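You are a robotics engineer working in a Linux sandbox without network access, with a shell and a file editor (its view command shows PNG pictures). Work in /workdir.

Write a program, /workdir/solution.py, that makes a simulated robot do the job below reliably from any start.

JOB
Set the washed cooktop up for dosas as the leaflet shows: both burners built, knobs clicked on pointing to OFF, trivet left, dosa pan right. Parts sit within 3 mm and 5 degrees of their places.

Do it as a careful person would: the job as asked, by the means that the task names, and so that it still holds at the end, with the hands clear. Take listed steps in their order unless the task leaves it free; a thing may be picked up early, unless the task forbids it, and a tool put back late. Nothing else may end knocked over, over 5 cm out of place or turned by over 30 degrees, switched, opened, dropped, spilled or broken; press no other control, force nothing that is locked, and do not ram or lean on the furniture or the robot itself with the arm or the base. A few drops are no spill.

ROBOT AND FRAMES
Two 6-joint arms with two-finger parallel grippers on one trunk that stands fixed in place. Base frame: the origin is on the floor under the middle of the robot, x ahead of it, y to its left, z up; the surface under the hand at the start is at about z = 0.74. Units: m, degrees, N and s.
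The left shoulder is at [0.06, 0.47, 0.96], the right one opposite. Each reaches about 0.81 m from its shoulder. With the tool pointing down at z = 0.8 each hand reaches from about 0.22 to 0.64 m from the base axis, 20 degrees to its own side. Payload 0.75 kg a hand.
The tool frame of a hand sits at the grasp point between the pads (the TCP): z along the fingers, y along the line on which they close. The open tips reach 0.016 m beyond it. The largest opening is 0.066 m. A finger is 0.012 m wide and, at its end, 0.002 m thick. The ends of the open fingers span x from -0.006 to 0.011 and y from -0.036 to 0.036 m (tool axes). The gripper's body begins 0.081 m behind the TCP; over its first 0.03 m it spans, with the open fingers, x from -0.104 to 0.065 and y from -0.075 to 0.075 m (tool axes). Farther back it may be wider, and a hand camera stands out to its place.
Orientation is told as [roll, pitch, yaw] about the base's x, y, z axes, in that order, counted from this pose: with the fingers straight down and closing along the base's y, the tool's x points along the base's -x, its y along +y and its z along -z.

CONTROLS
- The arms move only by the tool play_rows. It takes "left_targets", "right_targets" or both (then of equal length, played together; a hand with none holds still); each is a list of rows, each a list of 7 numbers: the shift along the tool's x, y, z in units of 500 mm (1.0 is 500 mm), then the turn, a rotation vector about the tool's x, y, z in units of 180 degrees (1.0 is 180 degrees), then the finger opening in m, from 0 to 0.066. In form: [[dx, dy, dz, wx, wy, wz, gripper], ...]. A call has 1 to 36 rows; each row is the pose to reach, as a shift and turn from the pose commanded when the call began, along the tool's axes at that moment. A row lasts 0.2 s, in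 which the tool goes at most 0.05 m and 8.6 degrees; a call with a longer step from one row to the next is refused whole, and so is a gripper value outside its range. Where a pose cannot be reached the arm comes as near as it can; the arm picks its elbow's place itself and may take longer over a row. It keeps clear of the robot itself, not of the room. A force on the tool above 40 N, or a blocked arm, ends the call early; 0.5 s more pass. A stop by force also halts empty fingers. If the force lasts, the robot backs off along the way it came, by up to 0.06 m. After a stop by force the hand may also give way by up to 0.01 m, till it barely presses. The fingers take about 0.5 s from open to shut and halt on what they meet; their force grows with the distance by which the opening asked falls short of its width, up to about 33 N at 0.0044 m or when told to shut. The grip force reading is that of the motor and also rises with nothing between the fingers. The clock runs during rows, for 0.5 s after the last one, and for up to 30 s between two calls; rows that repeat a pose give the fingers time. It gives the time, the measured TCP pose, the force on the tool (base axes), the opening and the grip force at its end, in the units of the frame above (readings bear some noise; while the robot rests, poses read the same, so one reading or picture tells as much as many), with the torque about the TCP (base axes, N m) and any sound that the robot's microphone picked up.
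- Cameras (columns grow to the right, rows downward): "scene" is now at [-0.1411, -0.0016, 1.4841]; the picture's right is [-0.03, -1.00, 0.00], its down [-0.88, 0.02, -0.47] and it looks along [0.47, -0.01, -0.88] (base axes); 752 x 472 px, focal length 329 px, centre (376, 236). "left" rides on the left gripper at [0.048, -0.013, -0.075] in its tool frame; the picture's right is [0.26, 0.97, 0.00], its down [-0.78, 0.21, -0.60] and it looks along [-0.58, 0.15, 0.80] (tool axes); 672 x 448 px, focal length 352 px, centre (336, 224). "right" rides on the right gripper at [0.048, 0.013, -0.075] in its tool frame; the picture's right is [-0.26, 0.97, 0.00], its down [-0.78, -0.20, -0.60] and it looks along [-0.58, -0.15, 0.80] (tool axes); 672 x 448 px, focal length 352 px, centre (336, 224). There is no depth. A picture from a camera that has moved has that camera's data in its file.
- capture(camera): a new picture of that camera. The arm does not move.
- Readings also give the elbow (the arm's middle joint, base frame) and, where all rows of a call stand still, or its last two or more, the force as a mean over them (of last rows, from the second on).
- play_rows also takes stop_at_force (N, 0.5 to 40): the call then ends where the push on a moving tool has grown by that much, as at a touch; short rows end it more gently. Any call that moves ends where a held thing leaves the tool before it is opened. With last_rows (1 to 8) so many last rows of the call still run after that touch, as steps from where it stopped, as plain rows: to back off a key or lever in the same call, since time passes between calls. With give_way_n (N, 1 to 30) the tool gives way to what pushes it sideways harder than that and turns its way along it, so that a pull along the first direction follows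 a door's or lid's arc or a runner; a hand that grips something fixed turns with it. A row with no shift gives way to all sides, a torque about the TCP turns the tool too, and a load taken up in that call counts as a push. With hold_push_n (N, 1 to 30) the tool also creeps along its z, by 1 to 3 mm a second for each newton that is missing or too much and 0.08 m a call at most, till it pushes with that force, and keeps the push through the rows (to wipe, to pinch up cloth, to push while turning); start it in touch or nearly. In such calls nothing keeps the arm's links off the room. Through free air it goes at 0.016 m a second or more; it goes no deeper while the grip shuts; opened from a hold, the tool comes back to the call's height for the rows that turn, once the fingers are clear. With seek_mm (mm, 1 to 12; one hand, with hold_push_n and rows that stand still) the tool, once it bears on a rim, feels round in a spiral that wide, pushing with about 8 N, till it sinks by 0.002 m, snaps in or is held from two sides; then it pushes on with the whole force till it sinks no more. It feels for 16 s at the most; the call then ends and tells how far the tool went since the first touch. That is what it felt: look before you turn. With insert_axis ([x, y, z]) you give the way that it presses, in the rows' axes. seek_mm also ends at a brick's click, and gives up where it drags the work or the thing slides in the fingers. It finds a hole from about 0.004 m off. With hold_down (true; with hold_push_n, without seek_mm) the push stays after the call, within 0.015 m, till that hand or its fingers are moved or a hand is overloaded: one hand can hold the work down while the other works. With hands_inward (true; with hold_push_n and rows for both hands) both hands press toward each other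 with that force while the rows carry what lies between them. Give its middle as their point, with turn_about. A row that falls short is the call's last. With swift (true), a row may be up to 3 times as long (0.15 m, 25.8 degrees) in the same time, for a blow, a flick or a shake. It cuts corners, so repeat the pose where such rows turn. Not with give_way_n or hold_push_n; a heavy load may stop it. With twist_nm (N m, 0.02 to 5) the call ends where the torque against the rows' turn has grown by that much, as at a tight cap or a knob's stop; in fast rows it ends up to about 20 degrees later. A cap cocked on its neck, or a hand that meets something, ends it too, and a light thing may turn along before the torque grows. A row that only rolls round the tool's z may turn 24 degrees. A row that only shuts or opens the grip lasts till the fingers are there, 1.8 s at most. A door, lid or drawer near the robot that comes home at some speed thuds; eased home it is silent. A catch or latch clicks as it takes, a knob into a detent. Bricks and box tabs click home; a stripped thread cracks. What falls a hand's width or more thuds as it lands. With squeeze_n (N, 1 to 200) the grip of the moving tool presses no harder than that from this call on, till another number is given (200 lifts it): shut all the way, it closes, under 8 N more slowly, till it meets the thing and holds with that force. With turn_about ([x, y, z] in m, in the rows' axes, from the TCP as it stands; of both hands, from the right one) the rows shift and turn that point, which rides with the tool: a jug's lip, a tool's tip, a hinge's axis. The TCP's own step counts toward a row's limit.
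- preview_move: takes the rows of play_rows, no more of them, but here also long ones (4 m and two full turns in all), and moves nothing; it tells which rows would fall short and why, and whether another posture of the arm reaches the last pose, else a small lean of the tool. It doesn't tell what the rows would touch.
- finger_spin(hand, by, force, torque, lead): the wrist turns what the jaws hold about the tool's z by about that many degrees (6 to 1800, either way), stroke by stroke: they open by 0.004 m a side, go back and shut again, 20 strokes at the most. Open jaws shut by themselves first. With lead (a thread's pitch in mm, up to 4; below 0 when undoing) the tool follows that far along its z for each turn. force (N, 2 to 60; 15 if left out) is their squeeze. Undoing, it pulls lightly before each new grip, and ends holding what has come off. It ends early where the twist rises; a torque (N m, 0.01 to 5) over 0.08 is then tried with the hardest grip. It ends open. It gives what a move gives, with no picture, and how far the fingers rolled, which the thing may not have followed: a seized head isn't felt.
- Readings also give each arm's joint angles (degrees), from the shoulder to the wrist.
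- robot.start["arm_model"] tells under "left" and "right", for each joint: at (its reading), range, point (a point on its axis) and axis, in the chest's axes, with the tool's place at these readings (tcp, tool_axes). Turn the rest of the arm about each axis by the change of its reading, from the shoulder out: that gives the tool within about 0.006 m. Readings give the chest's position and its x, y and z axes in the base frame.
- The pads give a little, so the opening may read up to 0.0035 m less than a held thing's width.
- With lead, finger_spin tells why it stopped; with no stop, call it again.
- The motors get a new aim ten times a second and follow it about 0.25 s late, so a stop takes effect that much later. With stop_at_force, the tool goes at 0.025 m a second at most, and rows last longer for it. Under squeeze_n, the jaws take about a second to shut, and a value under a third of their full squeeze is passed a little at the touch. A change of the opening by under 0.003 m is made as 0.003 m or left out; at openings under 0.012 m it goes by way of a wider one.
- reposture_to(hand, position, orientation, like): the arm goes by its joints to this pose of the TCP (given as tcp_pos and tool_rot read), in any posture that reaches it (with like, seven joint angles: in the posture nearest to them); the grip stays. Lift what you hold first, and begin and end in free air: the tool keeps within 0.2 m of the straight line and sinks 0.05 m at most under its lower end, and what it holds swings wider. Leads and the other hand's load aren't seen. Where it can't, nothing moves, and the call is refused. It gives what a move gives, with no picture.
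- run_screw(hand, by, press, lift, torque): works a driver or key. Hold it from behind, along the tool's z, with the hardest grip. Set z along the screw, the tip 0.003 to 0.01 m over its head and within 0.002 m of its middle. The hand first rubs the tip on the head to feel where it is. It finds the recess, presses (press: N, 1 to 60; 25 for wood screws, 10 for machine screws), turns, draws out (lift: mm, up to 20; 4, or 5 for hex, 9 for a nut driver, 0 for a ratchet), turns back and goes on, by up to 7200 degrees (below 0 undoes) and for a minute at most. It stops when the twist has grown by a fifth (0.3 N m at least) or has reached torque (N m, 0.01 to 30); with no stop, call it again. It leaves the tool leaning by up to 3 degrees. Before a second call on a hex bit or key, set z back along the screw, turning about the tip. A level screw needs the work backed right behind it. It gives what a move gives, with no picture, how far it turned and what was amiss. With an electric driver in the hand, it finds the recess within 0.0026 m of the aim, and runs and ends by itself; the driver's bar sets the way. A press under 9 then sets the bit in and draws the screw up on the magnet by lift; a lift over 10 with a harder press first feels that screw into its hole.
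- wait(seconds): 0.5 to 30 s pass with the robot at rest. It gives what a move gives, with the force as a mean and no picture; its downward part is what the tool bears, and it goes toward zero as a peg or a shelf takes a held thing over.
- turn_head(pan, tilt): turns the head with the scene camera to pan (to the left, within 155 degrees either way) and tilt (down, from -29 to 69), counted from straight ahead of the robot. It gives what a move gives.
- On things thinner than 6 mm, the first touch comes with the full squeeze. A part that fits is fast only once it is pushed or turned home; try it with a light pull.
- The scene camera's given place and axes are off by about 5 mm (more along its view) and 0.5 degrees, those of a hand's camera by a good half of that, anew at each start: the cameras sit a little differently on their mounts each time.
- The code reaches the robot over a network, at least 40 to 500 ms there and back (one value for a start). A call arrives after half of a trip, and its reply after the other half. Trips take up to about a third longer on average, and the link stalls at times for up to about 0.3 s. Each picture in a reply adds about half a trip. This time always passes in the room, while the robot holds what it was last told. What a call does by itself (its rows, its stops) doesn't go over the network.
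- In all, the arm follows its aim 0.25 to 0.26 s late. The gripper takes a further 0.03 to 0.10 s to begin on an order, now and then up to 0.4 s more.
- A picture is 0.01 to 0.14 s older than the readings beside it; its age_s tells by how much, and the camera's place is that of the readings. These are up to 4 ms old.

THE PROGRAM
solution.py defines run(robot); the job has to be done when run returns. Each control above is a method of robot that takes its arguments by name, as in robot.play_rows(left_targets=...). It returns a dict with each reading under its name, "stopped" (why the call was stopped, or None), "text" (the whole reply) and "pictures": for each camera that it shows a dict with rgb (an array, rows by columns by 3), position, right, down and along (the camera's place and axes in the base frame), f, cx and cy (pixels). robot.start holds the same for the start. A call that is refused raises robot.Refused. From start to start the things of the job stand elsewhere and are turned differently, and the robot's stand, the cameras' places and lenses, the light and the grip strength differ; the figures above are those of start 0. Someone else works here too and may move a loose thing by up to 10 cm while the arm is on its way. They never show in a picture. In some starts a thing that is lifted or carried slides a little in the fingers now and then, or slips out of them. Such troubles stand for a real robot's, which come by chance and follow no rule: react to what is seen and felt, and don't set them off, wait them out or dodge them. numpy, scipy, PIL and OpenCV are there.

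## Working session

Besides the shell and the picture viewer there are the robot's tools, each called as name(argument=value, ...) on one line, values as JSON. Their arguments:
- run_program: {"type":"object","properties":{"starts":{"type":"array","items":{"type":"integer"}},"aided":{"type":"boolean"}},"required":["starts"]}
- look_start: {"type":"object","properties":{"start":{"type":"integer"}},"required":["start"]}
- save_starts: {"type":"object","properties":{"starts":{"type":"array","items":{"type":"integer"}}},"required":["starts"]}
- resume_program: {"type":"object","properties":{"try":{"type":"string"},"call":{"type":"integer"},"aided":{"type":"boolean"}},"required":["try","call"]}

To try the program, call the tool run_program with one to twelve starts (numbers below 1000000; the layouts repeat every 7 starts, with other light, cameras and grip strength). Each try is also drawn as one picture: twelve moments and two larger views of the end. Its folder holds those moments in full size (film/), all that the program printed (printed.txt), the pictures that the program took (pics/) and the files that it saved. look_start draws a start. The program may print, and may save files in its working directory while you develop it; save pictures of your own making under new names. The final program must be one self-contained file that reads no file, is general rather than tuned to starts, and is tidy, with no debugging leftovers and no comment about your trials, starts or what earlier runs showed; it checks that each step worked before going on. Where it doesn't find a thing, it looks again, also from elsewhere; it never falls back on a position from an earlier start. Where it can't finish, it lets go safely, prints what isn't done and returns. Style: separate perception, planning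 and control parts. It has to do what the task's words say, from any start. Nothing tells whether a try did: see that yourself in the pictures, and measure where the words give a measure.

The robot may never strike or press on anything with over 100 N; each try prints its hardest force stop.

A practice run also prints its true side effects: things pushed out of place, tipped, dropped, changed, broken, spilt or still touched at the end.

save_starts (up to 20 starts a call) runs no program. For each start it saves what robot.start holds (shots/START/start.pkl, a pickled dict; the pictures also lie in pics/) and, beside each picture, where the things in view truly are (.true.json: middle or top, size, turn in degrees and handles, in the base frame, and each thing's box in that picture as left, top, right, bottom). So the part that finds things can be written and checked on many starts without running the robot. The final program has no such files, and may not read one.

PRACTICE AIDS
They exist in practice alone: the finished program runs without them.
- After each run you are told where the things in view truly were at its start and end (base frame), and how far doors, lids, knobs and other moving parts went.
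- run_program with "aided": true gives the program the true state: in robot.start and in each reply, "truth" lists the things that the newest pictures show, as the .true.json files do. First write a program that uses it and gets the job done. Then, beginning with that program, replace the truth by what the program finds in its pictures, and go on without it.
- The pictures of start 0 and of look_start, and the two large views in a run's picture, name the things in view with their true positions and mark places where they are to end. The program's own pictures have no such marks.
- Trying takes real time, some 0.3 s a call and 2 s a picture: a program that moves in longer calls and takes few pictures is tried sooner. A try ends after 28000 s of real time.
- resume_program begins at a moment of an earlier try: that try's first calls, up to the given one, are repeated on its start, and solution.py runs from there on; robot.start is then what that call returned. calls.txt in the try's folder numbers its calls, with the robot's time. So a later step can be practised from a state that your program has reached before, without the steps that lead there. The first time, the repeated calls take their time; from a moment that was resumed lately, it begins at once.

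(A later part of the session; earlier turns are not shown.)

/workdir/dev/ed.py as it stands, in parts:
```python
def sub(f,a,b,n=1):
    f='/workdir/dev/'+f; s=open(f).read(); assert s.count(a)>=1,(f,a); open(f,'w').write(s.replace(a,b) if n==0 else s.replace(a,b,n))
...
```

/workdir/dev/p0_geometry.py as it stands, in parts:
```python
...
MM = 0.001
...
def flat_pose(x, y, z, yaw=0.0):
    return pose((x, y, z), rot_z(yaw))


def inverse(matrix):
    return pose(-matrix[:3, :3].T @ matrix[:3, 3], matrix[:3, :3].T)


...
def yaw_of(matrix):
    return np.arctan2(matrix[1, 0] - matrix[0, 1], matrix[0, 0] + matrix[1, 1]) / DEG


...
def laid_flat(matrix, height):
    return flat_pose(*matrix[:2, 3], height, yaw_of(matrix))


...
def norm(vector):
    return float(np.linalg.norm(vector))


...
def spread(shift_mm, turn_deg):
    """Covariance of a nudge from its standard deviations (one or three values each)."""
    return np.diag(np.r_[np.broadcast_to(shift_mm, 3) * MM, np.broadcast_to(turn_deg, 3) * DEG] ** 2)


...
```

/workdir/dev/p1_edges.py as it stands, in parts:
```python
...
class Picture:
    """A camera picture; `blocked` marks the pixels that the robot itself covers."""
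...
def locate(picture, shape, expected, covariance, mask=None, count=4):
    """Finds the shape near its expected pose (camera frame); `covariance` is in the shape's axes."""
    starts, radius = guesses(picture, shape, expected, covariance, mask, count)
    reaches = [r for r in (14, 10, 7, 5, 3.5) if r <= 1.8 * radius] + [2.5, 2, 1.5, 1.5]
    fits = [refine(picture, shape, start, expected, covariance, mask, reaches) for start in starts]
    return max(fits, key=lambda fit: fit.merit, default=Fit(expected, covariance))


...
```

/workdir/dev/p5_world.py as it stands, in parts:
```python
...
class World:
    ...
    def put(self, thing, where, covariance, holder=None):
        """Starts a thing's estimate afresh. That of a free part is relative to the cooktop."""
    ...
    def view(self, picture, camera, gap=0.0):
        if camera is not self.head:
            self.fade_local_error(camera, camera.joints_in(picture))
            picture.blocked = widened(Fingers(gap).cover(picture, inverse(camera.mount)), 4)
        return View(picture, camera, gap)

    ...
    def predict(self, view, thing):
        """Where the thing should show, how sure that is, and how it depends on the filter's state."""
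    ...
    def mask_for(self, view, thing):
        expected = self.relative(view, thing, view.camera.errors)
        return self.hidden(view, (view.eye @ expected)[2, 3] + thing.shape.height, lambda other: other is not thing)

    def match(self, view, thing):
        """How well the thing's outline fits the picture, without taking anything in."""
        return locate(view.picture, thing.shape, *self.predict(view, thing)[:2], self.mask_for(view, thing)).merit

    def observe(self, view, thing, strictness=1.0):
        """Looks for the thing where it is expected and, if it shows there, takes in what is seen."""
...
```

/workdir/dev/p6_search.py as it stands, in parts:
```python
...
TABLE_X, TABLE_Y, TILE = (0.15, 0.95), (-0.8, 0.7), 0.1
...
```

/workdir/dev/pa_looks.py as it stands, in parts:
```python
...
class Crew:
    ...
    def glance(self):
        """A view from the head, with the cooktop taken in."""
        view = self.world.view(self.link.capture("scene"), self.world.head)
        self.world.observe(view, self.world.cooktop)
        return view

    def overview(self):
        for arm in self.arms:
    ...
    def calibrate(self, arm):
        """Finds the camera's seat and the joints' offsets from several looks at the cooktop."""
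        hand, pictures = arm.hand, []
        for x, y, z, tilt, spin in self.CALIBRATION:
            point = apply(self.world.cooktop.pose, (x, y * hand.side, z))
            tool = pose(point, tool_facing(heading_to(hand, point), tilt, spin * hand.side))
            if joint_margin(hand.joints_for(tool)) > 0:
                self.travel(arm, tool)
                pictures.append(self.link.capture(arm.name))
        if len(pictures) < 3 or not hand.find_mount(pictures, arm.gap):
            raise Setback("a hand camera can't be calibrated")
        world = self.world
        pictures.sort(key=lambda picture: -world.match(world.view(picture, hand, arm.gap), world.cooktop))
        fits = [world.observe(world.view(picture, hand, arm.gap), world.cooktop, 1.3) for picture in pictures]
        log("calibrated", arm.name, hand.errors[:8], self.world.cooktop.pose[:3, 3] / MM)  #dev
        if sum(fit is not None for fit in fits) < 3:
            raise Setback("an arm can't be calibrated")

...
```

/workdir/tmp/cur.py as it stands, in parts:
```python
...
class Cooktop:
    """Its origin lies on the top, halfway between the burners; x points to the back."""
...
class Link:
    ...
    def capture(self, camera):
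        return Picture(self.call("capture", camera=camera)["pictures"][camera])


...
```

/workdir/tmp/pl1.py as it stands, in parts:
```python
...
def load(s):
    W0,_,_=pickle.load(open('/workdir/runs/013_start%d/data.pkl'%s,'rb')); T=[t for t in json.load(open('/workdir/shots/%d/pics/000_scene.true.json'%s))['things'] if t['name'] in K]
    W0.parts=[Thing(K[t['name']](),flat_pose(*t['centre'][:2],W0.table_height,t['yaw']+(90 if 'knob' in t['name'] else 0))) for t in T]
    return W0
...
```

```bash
cd /workdir; cat dev/p5_world.py; cat dev/p6_search.py
```

```text
from p4_shapes import *  #dev

# ======================================================================================
# Perception 3: one Kalman filter for the poses of the things and the errors of arms and cameras.
# ======================================================================================

FIT_FLOOR = spread(0.15, 0.05)


def leeway(shape, shift_mm, lean_deg, yaw_deg):
    """The spread of a part's pose; a round part's yaw doesn't matter."""
    return spread(shift_mm, (lean_deg, lean_deg, yaw_deg if shape.period else 0.05))


def slack(held, shift_mm, turn_deg):
    """The spread of a held part's pose, from how it may shift and turn about the fingertips, in tool axes."""
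    return carry_spread(spread(shift_mm, turn_deg), inverse(held) @ pose((0.004, 0, 0.008))) + FIT_FLOOR


class HeadCamera:
    name, least_merit = "scene", 1.3
    prior = spread((5, 5, 8), 0.5)

    def __init__(self):
        self.errors = np.zeros(6)

    def viewpoint(self, picture, errors):
        return picture.camera @ nudge(errors)


class Hand:
    """Where a hand and its camera truly are. `errors` holds the joints' zero offsets, the flex of shoulder
    and elbow, fixed nudges of the arm's foot and tool, and a nudge that only holds near the present posture."""
    least_merit = 1.15
    FOOT, TOOL, LOCAL = slice(8, 14), slice(14, 20), slice(20, 26)
    LOCAL_SPREAD = spread(0.45, 0.15)
    prior = block_diag(np.diag([1.5, 1.3, 1.3, 2.5, 2.5, 3.2, 0.25, 0.3]) ** 2,
                       spread((3, 3, 2), 0.1), spread(0.8, 0.25), LOCAL_SPREAD)

    def __init__(self, name, start):
        self.name, self.side = name, SIDES[name]
        self.linkage = Linkage(self.side, np.add(start["chest position"], start["arm_model"][name]["point"][1]))
        self.mount = self.told_mount = nominal_mount(self.side)
        camera = Picture(start["pictures"][name]).camera
        self.reading_offset = (read_tool(start, name) @ self.told_mount - camera)[:3, 3]
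        self.errors = np.zeros(len(self.prior))
        self.last_joints = np.zeros(6)

    def offsets(self, joints, errors):
        return errors[:6] + np.r_[0, errors[6:8], 0, 0, 0] * gravity_sag(joints)

    def tool(self, joints, errors=None):
        errors = self.errors if errors is None else errors
        ideal = self.linkage.tool(joints + self.offsets(joints, errors))
        return nudge(errors[self.FOOT]) @ ideal @ nudge(errors[self.TOOL] + errors[self.LOCAL])

    def joints_for(self, tool):
        """The joint readings at which the hand truly has this pose."""
        foot, tip = nudge(self.errors[self.FOOT]), nudge(self.errors[self.TOOL] + self.errors[self.LOCAL])
        ideal = self.linkage.joints(inverse(foot) @ tool @ inverse(tip))
        return ideal - self.offsets(ideal, self.errors)

    def joints_in(self, picture):
        return self.linkage.joints(shifted(picture.camera, self.reading_offset) @ inverse(self.told_mount))

    def viewpoint(self, picture, errors):
        return self.tool(self.joints_in(picture), errors) @ self.mount

    def find_mount(self, pictures, gap):
        """Fits the camera's seat to the fingers, which stay dark while the background changes."""
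        backdrop = pictures[0].with_pixels(np.percentile([picture.rgb for picture in pictures], 80, axis=0))
        expected = inverse(nominal_mount(self.side))
        covariance = carry_spread(MOUNT_SPREAD, inverse(expected))
        fit = locate(backdrop, Fingers(gap), expected, covariance, count=6)
        for _ in range(2):
            fit = refine(backdrop, Fingers(gap), fit.pose, expected, covariance, reaches=(8, 5, 3, 2, 1.5, 1.5))
        log("mount", self.name, fit.support, difference(inverse(expected), inverse(fit.pose)) / U6)  #dev
        if fit.support > 0.6:
            self.mount = inverse(fit.pose)
        return fit.support > 0.6


def read_tool(readings, name):
    rotation = Rotation.from_euler("xyz", readings[name + "_tool_rot"], degrees=True).as_matrix()
    return pose(readings[name + "_tcp_pos"], rotation @ FINGERS_DOWN)


@dataclass(eq=False)
class Thing:
    """`pose` is in the base frame (None while unknown), but in the tool frame while a hand holds it."""
    shape: object
    pose: np.ndarray = None
    holder: Hand = None
    fallen: bool = False
    prior = np.zeros((6, 6))


@dataclass
class View:
    picture: Picture
    camera: object
    gap: float = 0.0

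    @property
    def eye(self):
        return self.camera.viewpoint(self.picture, self.camera.errors)


class World:
    def __init__(self, start, shapes):
        self.head = HeadCamera()
        self.hands = {name: Hand(name, start) for name in SIDES}
        self.cooktop = Thing(Cooktop())
        self.parts = [Thing(shape) for shape in shapes]
        self.cameras = [self.head, *self.hands.values()]
        members = self.cameras + [self.cooktop] + self.parts
        ends = np.cumsum([len(member.prior) for member in members])
        self.span = {member: np.arange(end - len(member.prior), end) for member, end in zip(members, ends)}
        self.covariance = block_diag(*(member.prior for member in members))

    @property
    def table_height(self):
        return self.cooktop.pose[2, 3] - Cooktop.ABOVE_TABLE

    def put(self, thing, where, covariance, holder=None):
        """Starts a thing's estimate afresh. That of a free part is relative to the cooktop."""
        thing.pose, thing.holder = where, holder
        own, cooktop = self.span[thing], self.span[self.cooktop]
        free = holder is None and thing is not self.cooktop
        tie = adjoint(inverse(where) @ self.cooktop.pose) if free else np.zeros((6, 6))
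        self.covariance[own, :] = tie @ self.covariance[cooktop, :]
        self.covariance[:, own] = self.covariance[:, cooktop] @ tie.T
        self.loosen(thing, covariance)

    def loosen(self, thing, covariance):
        self.covariance[np.ix_(self.span[thing], self.span[thing])] += covariance

    def fade_local_error(self, hand, joints):
        kept = np.exp(-np.abs(joints - hand.last_joints).max() / 30)
        hand.last_joints = joints
        hand.errors[hand.LOCAL] *= kept
        local = self.span[hand][hand.LOCAL]
        self.covariance[local, :] *= kept
        self.covariance[:, local] *= kept
        self.covariance[np.ix_(local, local)] += (1 - kept ** 2) * hand.LOCAL_SPREAD

    def view(self, picture, camera, gap=0.0):
        if camera is not self.head:
            self.fade_local_error(camera, camera.joints_in(picture))
            picture.blocked = widened(Fingers(gap).cover(picture, inverse(camera.mount)), 4)
        return View(picture, camera, gap)

    def relative(self, view, thing, errors):
        """The thing's pose in the camera's frame."""
        if thing.holder is not None:
            return inverse(thing.holder.mount) @ thing.pose
        return inverse(view.camera.viewpoint(view.picture, errors)) @ thing.pose

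    def predict(self, view, thing):
        """Where the thing should show, how sure that is, and how it depends on the filter's state."""
        errors = view.camera.errors
        expected = self.relative(view, thing, errors)
        slopes = np.zeros((6, len(self.covariance)))
        slopes[:, self.span[thing]] = np.eye(6)
        if thing.holder is None:
            for index, step in zip(self.span[view.camera], np.eye(len(errors)) * 1e-5):
                slopes[:, index] = difference(expected, self.relative(view, thing, errors + step)) / 1e-5
        return expected, slopes @ self.covariance @ slopes.T + FIT_FLOOR, slopes

    def hidden(self, view, top, counts):
        """The pixels where the robot, or one of the things that count, may cover what ends at the height `top`."""
        mask, from_base = np.zeros_like(view.picture.blocked), inverse(view.eye)
        for other in filter(counts, [self.cooktop] + self.parts):
            if other.pose is None or other.holder not in (None, view.camera):
                continue
            placed = other.pose if other.holder is None else view.eye @ inverse(other.holder.mount) @ other.pose
            for hull in other.shape.hulls:
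                points = apply(placed, hull)
                if points[:, 2].max() > top - 0.002 and not (other is self.cooktop and top > placed[2, 3] - 0.02):
                    paint_hull(mask, view.picture, apply(from_base, points))
        if top < PLATFORM[0, 2] - 0.01:
            paint_hull(mask, view.picture, apply(from_base, PLATFORM))
        return widened(mask, 2) | view.picture.blocked

    def share_in_sight(self, view, thing):
        """How much of the thing's outline the picture should show."""
        expected = self.relative(view, thing, view.camera.errors)
        if expected[2, 3] < 0.02:
            return 0.0
        outline = thing.shape.outline(inverse(expected)[:3, 3])
        return len(Trace(view.picture, outline, expected, self.mask_for(view, thing)).pixels) / max(len(outline), 1)

    def mask_for(self, view, thing):
        expected = self.relative(view, thing, view.camera.errors)
        return self.hidden(view, (view.eye @ expected)[2, 3] + thing.shape.height, lambda other: other is not thing)

    def match(self, view, thing):
        """How well the thing's outline fits the picture, without taking anything in."""
        return locate(view.picture, thing.shape, *self.predict(view, thing)[:2], self.mask_for(view, thing)).merit

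    def observe(self, view, thing, strictness=1.0):
        """Looks for the thing where it is expected and, if it shows there, takes in what is seen."""
        expected, covariance, slopes = self.predict(view, thing)
        mask = self.mask_for(view, thing)
        fit = locate(view.picture, thing.shape, expected, covariance, mask)
        good = fit.support >= strictness * thing.shape.least_support and fit.length >= 12 and fit.surprise < 5.5
        log_fit(self, view, thing, expected, fit, mask, good)  #dev
        if not good:
            return None
        if fit.surprise > 0.5 and norm(difference(expected, fit.pose)[:3]) > 5 * MM:
            self.correct(self.covariance @ slopes.T @ np.linalg.solve(covariance, difference(expected, fit.pose)))
            expected, covariance, slopes = self.predict(view, thing)
            fit = refine(view.picture, thing.shape, fit.pose, expected, covariance, mask, (2, 1.5))
        gain = self.covariance @ slopes.T @ np.linalg.inv(covariance)
        self.correct(gain @ difference(expected, fit.pose))
        self.covariance -= gain @ (covariance - fit.covariance) @ gain.T
        self.covariance = (self.covariance + self.covariance.T) / 2
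        return fit

    def correct(self, step):
        for camera in self.cameras:
            camera.errors += step[self.span[camera]]
        for thing in [self.cooktop] + self.parts:
            if thing.pose is not None:
                thing.pose = thing.pose @ nudge(step[self.span[thing]])
from p5_world import *  #dev

# ======================================================================================
# Perception 4: searching a picture for parts whose place isn't known.
# ======================================================================================

TABLE_X, TABLE_Y, TILE = (0.15, 0.95), (-0.8, 0.7), 0.1


@dataclass
class Sighting:
    shape: Part
    pose: np.ndarray
    merit: float
    askew: bool


def floors(world, points):
    """The height of the table or the cooktop at these points."""
    x, y, _ = apply(inverse(world.cooktop.pose), points).T
    on_top = (Cooktop.FRONT < x) & (x < Cooktop.BACK) & (np.abs(y) < Cooktop.HALF_WIDTH)
    return world.table_height + on_top * Cooktop.ABOVE_TABLE


def scan_tile(world, view, shape, middle, mask):
    """The best-matching (score, pose) of a shape within one tile of the table or the cooktop."""
    picture, from_base = view.picture, inverse(view.eye)
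    pixel_size = norm(apply(from_base, middle)) / picture.focal
    radius = int(np.clip(np.rint(3.2 * MM / pixel_size), 1, 5))
    steps = np.linspace(-TILE / 2, TILE / 2, int(TILE / (1.5 * radius * pixel_size)) + 2)
    places = middle + block(steps, steps, (0,))
    places = places[np.abs(floors(world, places) - middle[2]) < MM]
    places = places[picture.shows(picture.project(apply(from_base, places)), picture.blocked * 0, border=-60)]
    best = (0.0, None)
    for yaw in shape.scan_turns if len(places) else ():
        placed = from_base @ flat_pose(*middle, yaw)
        trace = Trace(picture, shape.outline(inverse(placed)[:3, 3]), placed, whole=True, most=90)
        if len(trace.pixels) < 8:
            continue
        shifts = np.float32((places - middle) @ from_base[:3, :3].T)
        pixels = picture.project(np.float32(trace.points) + shifts[:, None])
        seen = picture.shows(pixels, mask) * trace.weight / trace.weight.sum()
        scores = (edge_strength(picture, trace, pixels, radius) * seen).sum(1) / np.maximum(seen.sum(1), 0.7)
        if scores.max() > best[0]:
            best = (scores.max(), flat_pose(*places[scores.argmax()], yaw))
    return best


def sight(view, shape, near, mask, askew=False, head_start=0.0):
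    """Fits the shape close to a pose, whichever way it is turned; the pose's own turn gets the head start.
    What may lie askew but is seen level and low is taken to lie flat, as heights are seen less well."""
    covariance = spread((4, 4, 2), (0.6, 0.6, 8 if shape.period else 0.1)) + askew * shape.askew
    fits = [locate(view.picture, shape, inverse(view.eye) @ near @ flat_pose(0, 0, 0, yaw), covariance, mask, count=2)
            for yaw in range(0, shape.period or 1, 30)]
    fit = max(fits, key=lambda fit: fit.merit + head_start * (fit is fits[0]))
    whole = Trace(view.picture, shape.outline(inverse(fit.pose)[:3, 3]), fit.pose, whole=True).weight.sum()
    found = view.eye @ fit.pose
    if askew and lean_of(found) < 3 and found[2, 3] < near[2, 3] + 4 * MM:
        return sight(view, shape, near, mask)
    merit = fit.support * min(fit.length / (0.6 * whole + 1e-6), 1) / shape.least_support
    return Sighting(shape, found if askew else laid_flat(found, near[2, 3]), merit, askew)


def swung(view, shape, where, pivot):
    """The best fit of a shape that may have swung away from a pose, about a point of its own."""
    covariance = carry_spread(spread(4, 6), pose(pivot))
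    starts = [inverse(view.eye) @ where @ hinge(pivot, turn(angles * DEG)) for angles in block(*[(-15, 0, 15)] * 3)]
    return max((locate(view.picture, shape, start, covariance, count=2) for start in starts), key=lambda fit: fit.merit)


def search(world, view, shape, near, count, askew, reach=0.17):
    """Sightings of a shape anywhere in the picture, or within `reach` of a point."""
    tiles = block(np.arange(*TABLE_X, TILE), np.arange(*TABLE_Y, TILE), (0,)) + [TILE / 2, TILE / 2, 0]
    if near is not None:
        tiles = tiles[np.hypot(*(tiles - near)[:, :2].T) < reach + TILE / 2]
    levels = {height: world.hidden(view, height + shape.height, lambda thing: thing is world.cooktop)
              for height in (world.table_height, world.cooktop.pose[2, 3])}
    peaks = [(*scan_tile(world, view, shape, tile + height * UP, mask), mask)
             for tile in tiles for height, mask in levels.items()
             if norm(tile + height * UP - view.eye[:3, 3]) < 14 * shape.radius + 0.6]
    tried, sightings = [], []
    for score, where, mask in sorted(peaks, key=lambda peak: -peak[0]):
        if score < 0.2 or len(tried) == count or taken(world, shape, where, askew):
            continue
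        if all(norm((where - other)[:3, 3]) > 0.015 for other in tried):
            found = sight(view, shape, where, mask, askew)
            tried.append(found.pose)
            log("  sighting", shape.name, found.pose[:3, 3] / MM, score, found.merit)  #dev
            rivals = {type(part.shape): part.shape for part in world.parts
                      if 0.7 < part.shape.radius / shape.radius < 1.4 and type(part.shape) is not type(shape)}
            if found.merit >= view.camera.least_merit and all(
                    sight(view, rival, found.pose, mask).merit < found.merit for rival in rivals.values()):
                sightings.append(found)
    return sightings


def taken(world, shape, where, askew):
    """Whether a known part already lies there. One that lies askew may do so on a larger one."""
    return any(norm((part.pose - where)[:2, 3]) < 0.55 * (part.shape.radius + shape.radius)
               and (part.shape.name == shape.name or abs(part.pose[2, 3] - where[2, 3]) < 0.004)
               and not (askew and part.shape.radius > 1.5 * shape.radius)
               for part in world.parts if part.pose is not None and part.holder is None)


def adopt(world, view, part, sighting):
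    """Takes a sighting for a missing part, if it bears a closer look."""
    if not taken(world, sighting.shape, sighting.pose, part.fallen):
        part.shape = sighting.shape
        world.put(part, sighting.pose, leeway(part.shape, (8, 8, 1.5), 0.4, 4) + sighting.askew * part.shape.askew)
        if not world.observe(view, part):
            part.pose = None
        else: log("found", type(part.shape).__name__, part.pose[:3, 3] / MM, yaw_of(part.pose), lean_of(part.pose), sighting.merit, sighting.askew)  #dev


def discover(world, view, near=None):
    """Searches a picture for the parts that are missing. They may have toppled; one that has fallen may lie askew."""
    for name in dict.fromkeys(part.shape.name for part in world.parts if part.pose is None):
        missing = [part for part in world.parts if part.pose is None and part.shape.name == name]
        missing.sort(key=lambda part: not part.fallen)
        sightings = [sighting for shape in missing[0].shape.guises
                     for sighting in search(world, view, shape, near, 2 + len(missing), missing[0].fallen)]
        for sighting, part in product(sorted(sightings, key=lambda sighting: -sighting.merit), missing):
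            if part.pose is None:
                adopt(world, view, part, sighting)
```

```bash
cd /workdir; sed -n 1,45p solution.py; grep -n -i "open(\|pickle\|debug\|trial\|truth\|\blog\b\|start [0-9]\|earlier\|print(" solution.py; python3 - <<'E'
import ast,re,collections
src=open('/workdir/solution.py').read(); t=ast.parse(src)
words=collections.Counter(re.findall(r'[A-Za-z_]\w*',src))
for n in ast.walk(t):
    if isinstance(n,(ast.FunctionDef,ast.ClassDef)) and words[n.name]<2: print('unused def',n.name)
    if isinstance(n,ast.Name) and isinstance(n.ctx,ast.Store) and words[n.id]<2: print('unused name',n.id,n.lineno)
    if isinstance(n,(ast.Import,ast.ImportFrom)):
        for a in n.names:
            if words[(a.asname or a.name)]<2: print('unused import',a.name)
    if isinstance(n,ast.FunctionDef):
        used={x.id for x in ast.walk(n) if isinstance(x,ast.Name) and isinstance(x.ctx,ast.Load)}
        for a in n.args.args:
            if a.arg not in used and a.arg!='self': print('unused arg',n.name,a.arg)
        for x in ast.walk(n):
            if isinstance(x,ast.Name) and isinstance(x.ctx,ast.Store) and x.id not in used and x.id!='_': print('unused local',n.name,x.id)
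E
```

```text
"""Sets a washed cooktop up for dosas.

Perception fits outline models of the cooktop and its parts to the pictures, in one filter that also calibrates
the arms and cameras. Planning picks a hand, a grip and a clear path for each part. Control moves the soft arms,
checks every step, and corrects each part until it is seen to sit in its place.
"""
import copy
import math
from contextlib import suppress
from dataclasses import dataclass, replace
from functools import cached_property, partial, reduce
from itertools import groupby, product

import cv2
import numpy as np
from scipy.linalg import block_diag
from scipy.spatial.transform import Rotation

# ======================================================================================
# Geometry: poses are 4 x 4 matrices, lengths are in m, named angles in degrees.
# ======================================================================================

MM = 0.001
DEG = np.pi / 180
UP = np.array([0.0, 0.0, 1.0])
FINGERS_DOWN = np.diag([-1.0, 1.0, -1.0])


def turn(vector):
    return cv2.Rodrigues(np.asarray(vector, float))[0]


def turn_vector(matrix):
    return Rotation.from_matrix(matrix).as_rotvec()


def rot_x(angle):
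    cos, sin = math.cos(angle * DEG), math.sin(angle * DEG)
    return np.array([[1, 0, 0], [0, cos, -sin], [0, sin, cos]])


def rot_y(angle):
    cos, sin = math.cos(angle * DEG), math.sin(angle * DEG)
    return np.array([[cos, 0, sin], [0, 1, 0], [-sin, 0, cos]])

2950:        print("Stopped:", trouble)
2954:    print("Not in place: " + ", ".join(undone) if undone else "The cooktop is set up for dosas.")
unused def __getitem__
unused def __len__
```

```bash
cd /workdir; grep -n "def locate" -B42 -A26 dev/p1_edges.py; ls runs/108_start215/pics | head -5; cat runs/108_start215/pics/$(ls runs/108_start215/pics | grep json | head -4 | tail -1); ls runs/100_start132 | head -20; grep -n "class Picture" -A16 dev/p1_edges.py
```

```text
192-    sign = trace.outline.sign
193-    facing = trace.normal * np.where(sign < 0, -1, 1)[:, None]
194-    layer = np.rint(np.arctan2(facing[:, 1], facing[:, 0]) * DIRECTIONS / (2 * np.pi)).astype(int) % DIRECTIONS
195-    layer = np.where(sign == 0, DIRECTIONS + layer % (DIRECTIONS // 2), layer)
196-    column = np.clip(np.rint(pixels[..., 0]).astype(np.int32), 0, picture.width - 1)
197-    row = np.clip(np.rint(pixels[..., 1]).astype(np.int32), 0, picture.height - 1)
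198-    strength = np.zeros(row.shape, np.float32)
199-    for channel in np.unique(trace.outline.channel):
200-        these = trace.outline.channel == channel
201-        strength[:, these] = picture.edge_maps(channel, radius)[layer[these], row[:, these], column[:, these]]
202-    return strength / 255
203-
204-
205-def guesses(picture, shape, expected, covariance, mask, count):
206-    """The poses within the expected spread at which the outline matches best, on a coarse grid."""
207-    trace = Trace(picture, shape.outline(inverse(expected)[:3, 3]), expected, mask, most=160)
208-    if len(trace.pixels) < 8:
209-        return [], 0
210-    root = np.linalg.cholesky(covariance)
211-    share = np.sqrt(trace.weight / trace.weight.sum())[:, None]
212-    _, sizes, axes = np.linalg.svd(share * trace.across @ root, full_matrices=False)
213-    for radius in (2, 3, 4, 6, 8, 11):
214-        halves = np.floor(2.6 * sizes / radius + 0.4).astype(int)
215-        if np.prod(2.0 * halves + 1) < 16000:
216-            break
217-    grid = np.stack(np.meshgrid(*(np.arange(-h, h + 1) * radius / max(s, 1e-9) for h, s in zip(halves, sizes))), -1)
218-    grid = grid.reshape(-1, 6)
219-    grid = grid[np.linalg.norm(grid, axis=1) < 3.3]
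220-    deltas = grid @ axes @ root.T
221-    pixels = np.float32(trace.pixels) + (np.float32(deltas) @ np.float32(trace.motion).reshape(-1, 6).T
222-                                         ).reshape(len(grid), -1, 2)
223-    score = edge_strength(picture, trace, pixels, radius) @ trace.weight / trace.weight.sum()
224-    score -= 0.006 * (grid ** 2).sum(1)
225-    best = []
226-    for _ in range(count if radius < 6 else 3 * count):
227-        index = np.argmax(score)
228-        if np.isfinite(score[index]):
229-            best.append(expected @ nudge(deltas[index]))
230-        score[np.linalg.norm((grid - grid[index]) * sizes, axis=1) < 1.8 * radius] = -np.inf
231-    return best, radius
232-
233-
234:def locate(picture, shape, expected, covariance, mask=None, count=4):
235-    """Finds the shape near its expected pose (camera frame); `covariance` is in the shape's axes."""
236-    starts, radius = guesses(picture, shape, expected, covariance, mask, count)
237-    reaches = [r for r in (14, 10, 7, 5, 3.5) if r <= 1.8 * radius] + [2.5, 2, 1.5, 1.5]
238-    fits = [refine(picture, shape, start, expected, covariance, mask, reaches) for start in starts]
239-    return max(fits, key=lambda fit: fit.merit, default=Fit(expected, covariance))
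240-
241-
242-def circle(radius, height, sign, channel=GREY, weight=1.0, step=1.2 * MM, centre=(0, 0), arc=(0, 360)):
243-    count = int(np.clip(radius * (arc[1] - arc[0]) * DEG / step, 12, 300))
244-    angle = (arc[0] + (np.arange(count) + 0.5) * (arc[1] - arc[0]) / count) * DEG
245-    out = np.c_[np.cos(angle), np.sin(angle), 0 * angle]
246-    tangent = np.cross(UP, out) * radius * (arc[1] - arc[0]) * DEG / count
247-    return Outline.of(out * radius + [*centre, height], tangent, out, sign, channel, weight)
248-
249-
250-def segment(first, last, out, sign, channel=GREY, weight=1.0, step=1.2 * MM, trim=0.6 * MM):
251-    first, last = np.asarray(first, float), np.asarray(last, float)
252-    length, along = norm(last - first) - 2 * trim, unit(last - first)
253-    count = max(1, int(round(length / step)))
254-    points = first + (trim + (np.arange(count)[:, None] + 0.5) * length / count) * along
255-    return Outline.of(points, along * length / count, out, sign, channel, weight)
256-
257-
258-def chain(corners, sign, **options):
259-    """The sides between level corners that run counter-clockwise round a thing."""
260-    corners = np.asarray(corners, float)
000_left.json
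000_left.png
000_right.json
000_right.png
000_scene.json
{"position": [-0.1296, 0.0, 1.4967], "right": [-0.0001, -1.0, 0.0], "down": [-0.7878, 0.0001, -0.616], "along": [0.616, -0.0001, -0.7878], "f": 341.0, "cx": 376.0, "cy": 236.0, "age_s": 0.018}calls.txt
film
film.png
log.pkl
log.txt
pics
printed.txt
solution.py
start.pkl
state_031.pkl
state_060.pkl
state_084.pkl
state_142.pkl
state_187.pkl
state_209.pkl
state_230.pkl
state_262.pkl
state_293.pkl
state_331.pkl
state_351.pkl
44:class Picture:
45-    """A camera picture; `blocked` marks the pixels that the robot itself covers."""
46-
47-    def __init__(self, data):
48-        self.focal = float(data["f"])
49-        self.centre = np.array([data["cx"] - 0.5, data["cy"] - 0.5])
50-        left, _, right = np.linalg.svd(np.array([data["right"], data["down"], data["along"]], float).T)
51-        self.camera = pose(data["position"], left @ right)
52-        self.prepare(data["rgb"])
53-
54-    def with_pixels(self, rgb):
55-        other = copy.copy(self)
56-        other.prepare(rgb)
57-        return other
58-
59-    def prepare(self, rgb):
60-        self.rgb = np.uint8(rgb)
```

```bash
cd /workdir/dev; cp p6_search.py ../tmp/p6_v6.py; cp pa_looks.py ../tmp/pa_v6.py; python3 - <<'E'
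from ed import *
sub('p6_search.py','''# Perception 4: searching a picture for parts whose place isn't known.''','''# Perception 4: searching a picture for things whose place isn't known.''')
sub('p6_search.py','''TABLE_X, TABLE_Y, TILE = (0.15, 0.95), (-0.8, 0.7), 0.1
''','''TABLE_X, TABLE_Y, TABLE_Z, TILE = (0.15, 0.95), (-0.8, 0.7), 0.74, 0.1
''')
sub('p6_search.py','''def floors(world, points):''','''def discover_cooktop(world, view):
    """Tries the cooktop all over the arms' reach, facing the robot, and takes the best fit if it is good."""
    height, doubt = TABLE_Z + Cooktop.ABOVE_TABLE, spread((40, 40, 3), (0.05, 0.05, 3))
    fits = []
    for x, y, yaw in product((0.5, 0.6, 0.7), (-0.2, -0.1, 0, 0.1, 0.2), (-10, 0, 10)):
        world.put(world.cooktop, flat_pose(x, y, height, yaw), doubt)
        fits.append(world.match(view, world.cooktop))
    world.put(world.cooktop, laid_flat(view.eye @ max(fits, key=lambda fit: fit.merit).pose, height), doubt)
    if not world.observe(view, world.cooktop):
        world.cooktop.pose = None


def floors(world, points):''')
sub('p5_world.py','''        """How well the thing's outline fits the picture, without taking anything in."""
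        return locate(view.picture, thing.shape, *self.predict(view, thing)[:2], self.mask_for(view, thing)).merit''','''        """The best fit of the thing's outline to the picture, without taking anything in."""
        return locate(view.picture, thing.shape, *self.predict(view, thing)[:2], self.mask_for(view, thing))''')
sub('pa_looks.py','''-world.match(world.view(picture, hand, arm.gap), world.cooktop))''','''-world.match(world.view(picture, hand, arm.gap), world.cooktop).merit)''')
sub('pa_looks.py','''            view = self.world.view(self.link.capture("scene"), self.world.head)
            self.world.put(self.world.cooktop, flat_pose(0.61, -0.03, 0.835), spread((40, 40, 3), (0.05, 0.05, 3)))
            if self.world.observe(view, self.world.cooktop):
                return view
''','''            discover_cooktop(self.world, self.world.view(self.link.capture("scene"), self.world.head))
            if self.world.cooktop.pose is not None:
                return
''')
E
grep -n "\.match(\|find_cooktop" p*.py; grep -n "def laid_flat" -A4 p0_geometry.py; grep -n "def merit" -B12 -A4 p1_edges.py; sed -n 1,30p devlog.py
cat > ../tmp/ck.py <<'E'
import sys,glob,json,pickle,time; sys.path.insert(0,'/workdir/dev')
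from pd_job import *
import p5_world
p5_world.log_fit=lambda *a:None
from PIL import Image
start=pickle.load(open('/workdir/runs/100_start132/start.pkl','rb'))
rng=np.random.default_rng(int(sys.argv[1]))
for d in sorted(glob.glob('/workdir/runs/'+sys.argv[2]+'*')):
    f=sorted(glob.glob(d+'/pics/*scene.png'))[1]; data=json.load(open(f[:-3]+'json')); data['rgb']=np.array(Image.open(f).convert('RGB'))
    lay=int(d.split('start')[1])%7; true=flat_pose(.635,0,.8337) if lay in(2,4) else flat_pose(.585,-.05,.8337)
    out=[]
    for k in range(3):
        want=true if k==0 else flat_pose(rng.uniform(.47,.73),rng.uniform(-.22,.22),.8337,rng.uniform(-14,14))
        pic=Picture(data); pic.camera=want@inverse(true)@pic.camera
        w=World(start,[]); t=time.time(); discover_cooktop(w,w.view(pic,w.head))
        out.append('None' if w.cooktop.pose is None else '%4.1f/%4.1f'%(norm((w.cooktop.pose-want)[:3,3])/MM,yaw_of(inverse(want)@w.cooktop.pose)))
    print(d[-8:],out,'%.1fs'%(time.time()-t),flush=True)
E
cd ..; (OMP_NUM_THREADS=1 timeout 560 python3 tmp/ck.py 1 108_ > tmp/ck1.txt 2>&1 &  OMP_NUM_THREADS=1 timeout 560 python3 tmp/ck.py 2 097_ > tmp/ck2.txt 2>&1; wait); cat tmp/ck1.txt tmp/ck2.txt
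```

```text
p6_search.py:24:        fits.append(world.match(view, world.cooktop))
pa_looks.py:59:    def find_cooktop(self):
pa_looks.py:81:        pictures.sort(key=lambda picture: -world.match(world.view(picture, hand, arm.gap), world.cooktop).merit)
pc_pan.py:27:        as_expected = self.world.match(view, pan)
pc_pan.py:29:        if self.world.match(view, pan) < as_expected + 0.06:
pc_pan.py:37:        log("seek", fit.merit, fit.support, self.world.match(view, pan), difference(pan.pose, view.eye @ fit.pose) / U6)  #dev
pc_pan.py:38:        if fit.support > 0.6 and fit.merit > self.world.match(view, pan) + 0.15:
pd_job.py:190:        self.find_cooktop()
95:def laid_flat(matrix, height):
96-    return flat_pose(*matrix[:2, 3], height, yaw_of(matrix))
97-
98-
99-def wrap(angle, period=360.0):
105-
106-
107-@dataclass
108-class Fit:
109-    """A shape's pose in the camera's frame, with the share of its outline that was found there."""
110-    pose: np.ndarray
111-    covariance: np.ndarray
112-    support: float = 0.0
113-    length: float = 0.0
114-    surprise: float = 0.0
115-
116-    @property
117:    def merit(self):
118-        return self.support - 0.004 * self.surprise ** 2
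119-
120-
121-class Trace:
import numpy as np, pickle, time, cv2, os
np.set_printoptions(suppress=True,linewidth=220,precision=2)
U6=np.r_[[.001]*3,[np.pi/180]*3]
S=dict(f=None,calls=[],n=0,t=0,fits=0,draw=False,stdout=False,keep=False,start=None)
def fmt(a): return '%.3g'%a if isinstance(a,(float,np.floating)) and abs(a)<100 else '%.0f'%a if isinstance(a,(float,np.floating)) else str(a)
def log(*a):
    s='[%d %.0fs] '%(S['n'],S['t'])+' '.join(map(fmt,a))
    if S['stdout']: print(s)
    if S['f']: S['f'].write(s+'\n'); S['f'].flush()
def log_call(name,k,r):
    S['n']+=1; S['t']=r.get('time_s',S['t'])
    if S['keep']: S['calls'].append((name,k,r))
    if 'truth' in r: S['truth']=r['truth']
    if r.get('stopped'): log('STOP',name,r['stopped'])
    for l in r.get('text','').split('\n'):
        if any(w in l.lower() for w in ('sound','heard','click','thud','short','microph')): log('  >',l[:200])
def log_save():
    if S['keep']: pickle.dump(S['calls'],open('log.pkl','wb'))
    if 'obs' in S: pickle.dump(S['obs'],open('obs.pkl','wb'))
def log_fit(world,view,thing,expected,fit,mask,good):
    from p0_geometry import difference
    log('  fit',view.camera.name,thing.shape.name,'held' if thing.holder else '','OK' if good else 'BAD','sup',fit.support,'len',round(fit.length),'sur',fit.surprise,difference(expected,fit.pose)/U6,'sd',np.sqrt(np.diag(fit.covariance))/U6)
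    if thing.shape.name=='dosa pan' and S['draw']: S.setdefault('obs',[]).append(dict(n=S['n'],rgb=view.picture.rgb,f=view.picture.focal,c=view.picture.centre,expected=expected,pose=fit.pose,mask=mask,eye=view.eye,cam=view.camera.name,truth=S.get('truth'),cook=world.cooktop.pose.copy()))
    if S['draw']:
        from viz import overlay
        t0=time.process_time()
        os.makedirs('fits',exist_ok=True); a=overlay(view.picture,[(thing.shape,fit.pose,mask)],1.5)
        cv2.imwrite('fits/%03d_%s%s.jpg'%(S['n'],thing.shape.name.replace(' ','_'),'' if good else '_BAD'),a[:,:,::-1])
NAMES={'Cup':'burner cup','ToppledCup':'burner cup','Tray':'washed drip tray','Crown':'brass burner crown','Support':'washed pan support','Trivet':'washed trivet','Pan':'washed dosa pan','Knob':'cooktop knob'}
def log_truth(crew,part,label):
start212 ['12.6/ 0.5', '12.6/ 0.5', '12.7/ 0.5'] 6.4s
start213 ['10.7/-0.4', '10.7/-0.4', '10.7/-0.4'] 6.0s
start214 [' 1.9/ 0.1', ' 1.9/ 0.1', ' 1.9/ 0.1'] 6.4s
start215 ['12.0/ 0.5', '12.0/ 0.5', '12.0/ 0.5'] 6.4s
start216 [' 1.5/ 0.0', ' 1.5/ 0.0', ' 1.5/ 0.0'] 6.3s
start217 [' 5.0/-0.3', ' 5.0/-0.3', ' 5.0/-0.3'] 7.8s
start218 [' 6.3/-0.6', ' 6.3/-0.6', ' 6.3/-0.6'] 6.1s
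start219 [' 9.0/-0.1', ' 9.0/-0.1', ' 8.9/-0.1'] 6.1s
start220 [' 3.8/ 0.2', ' 3.8/ 0.2', ' 3.8/ 0.2'] 7.3s
start221 [' 6.3/ 0.0', ' 6.3/ 0.0', ' 6.3/ 0.0'] 7.6s
start222 [' 2.8/-0.1', ' 2.8/-0.1', ' 2.8/-0.1'] 8.8s
start223 [' 6.3/-0.3', ' 6.3/-0.3', ' 6.3/-0.3'] 8.0s
start200 [' 5.8/ 0.1', ' 5.8/ 0.1', ' 5.8/ 0.1'] 7.1s
start201 [' 5.0/-0.2', ' 5.0/-0.2', ' 5.0/-0.2'] 6.7s
start202 [' 4.5/ 0.1', ' 4.5/ 0.1', ' 4.5/ 0.1'] 6.5s
start203 [' 5.5/-0.2', ' 5.5/-0.2', ' 5.5/-0.2'] 6.1s
start204 [' 1.9/ 0.3', ' 1.9/ 0.3', ' 1.9/ 0.3'] 6.3s
start205 [' 4.9/-0.2', ' 4.9/-0.2', ' 4.9/-0.2'] 7.5s
start206 [' 6.2/-0.1', ' 6.2/-0.1', ' 6.2/-0.1'] 6.9s
start207 [' 6.3/ 0.1', ' 6.3/ 0.1', ' 6.3/ 0.1'] 6.0s
start208 [' 1.4/ 0.1', ' 1.4/ 0.1', ' 1.4/ 0.1'] 7.4s
start209 [' 8.0/-0.2', ' 8.0/-0.2', ' 8.0/-0.2'] 8.3s
start210 [' 1.5/ 0.5', ' 1.5/ 0.5', ' 1.5/ 0.5'] 6.9s
start211 [' 3.4/-0.1', ' 3.4/-0.1', ' 3.4/-0.1'] 8.2s
```

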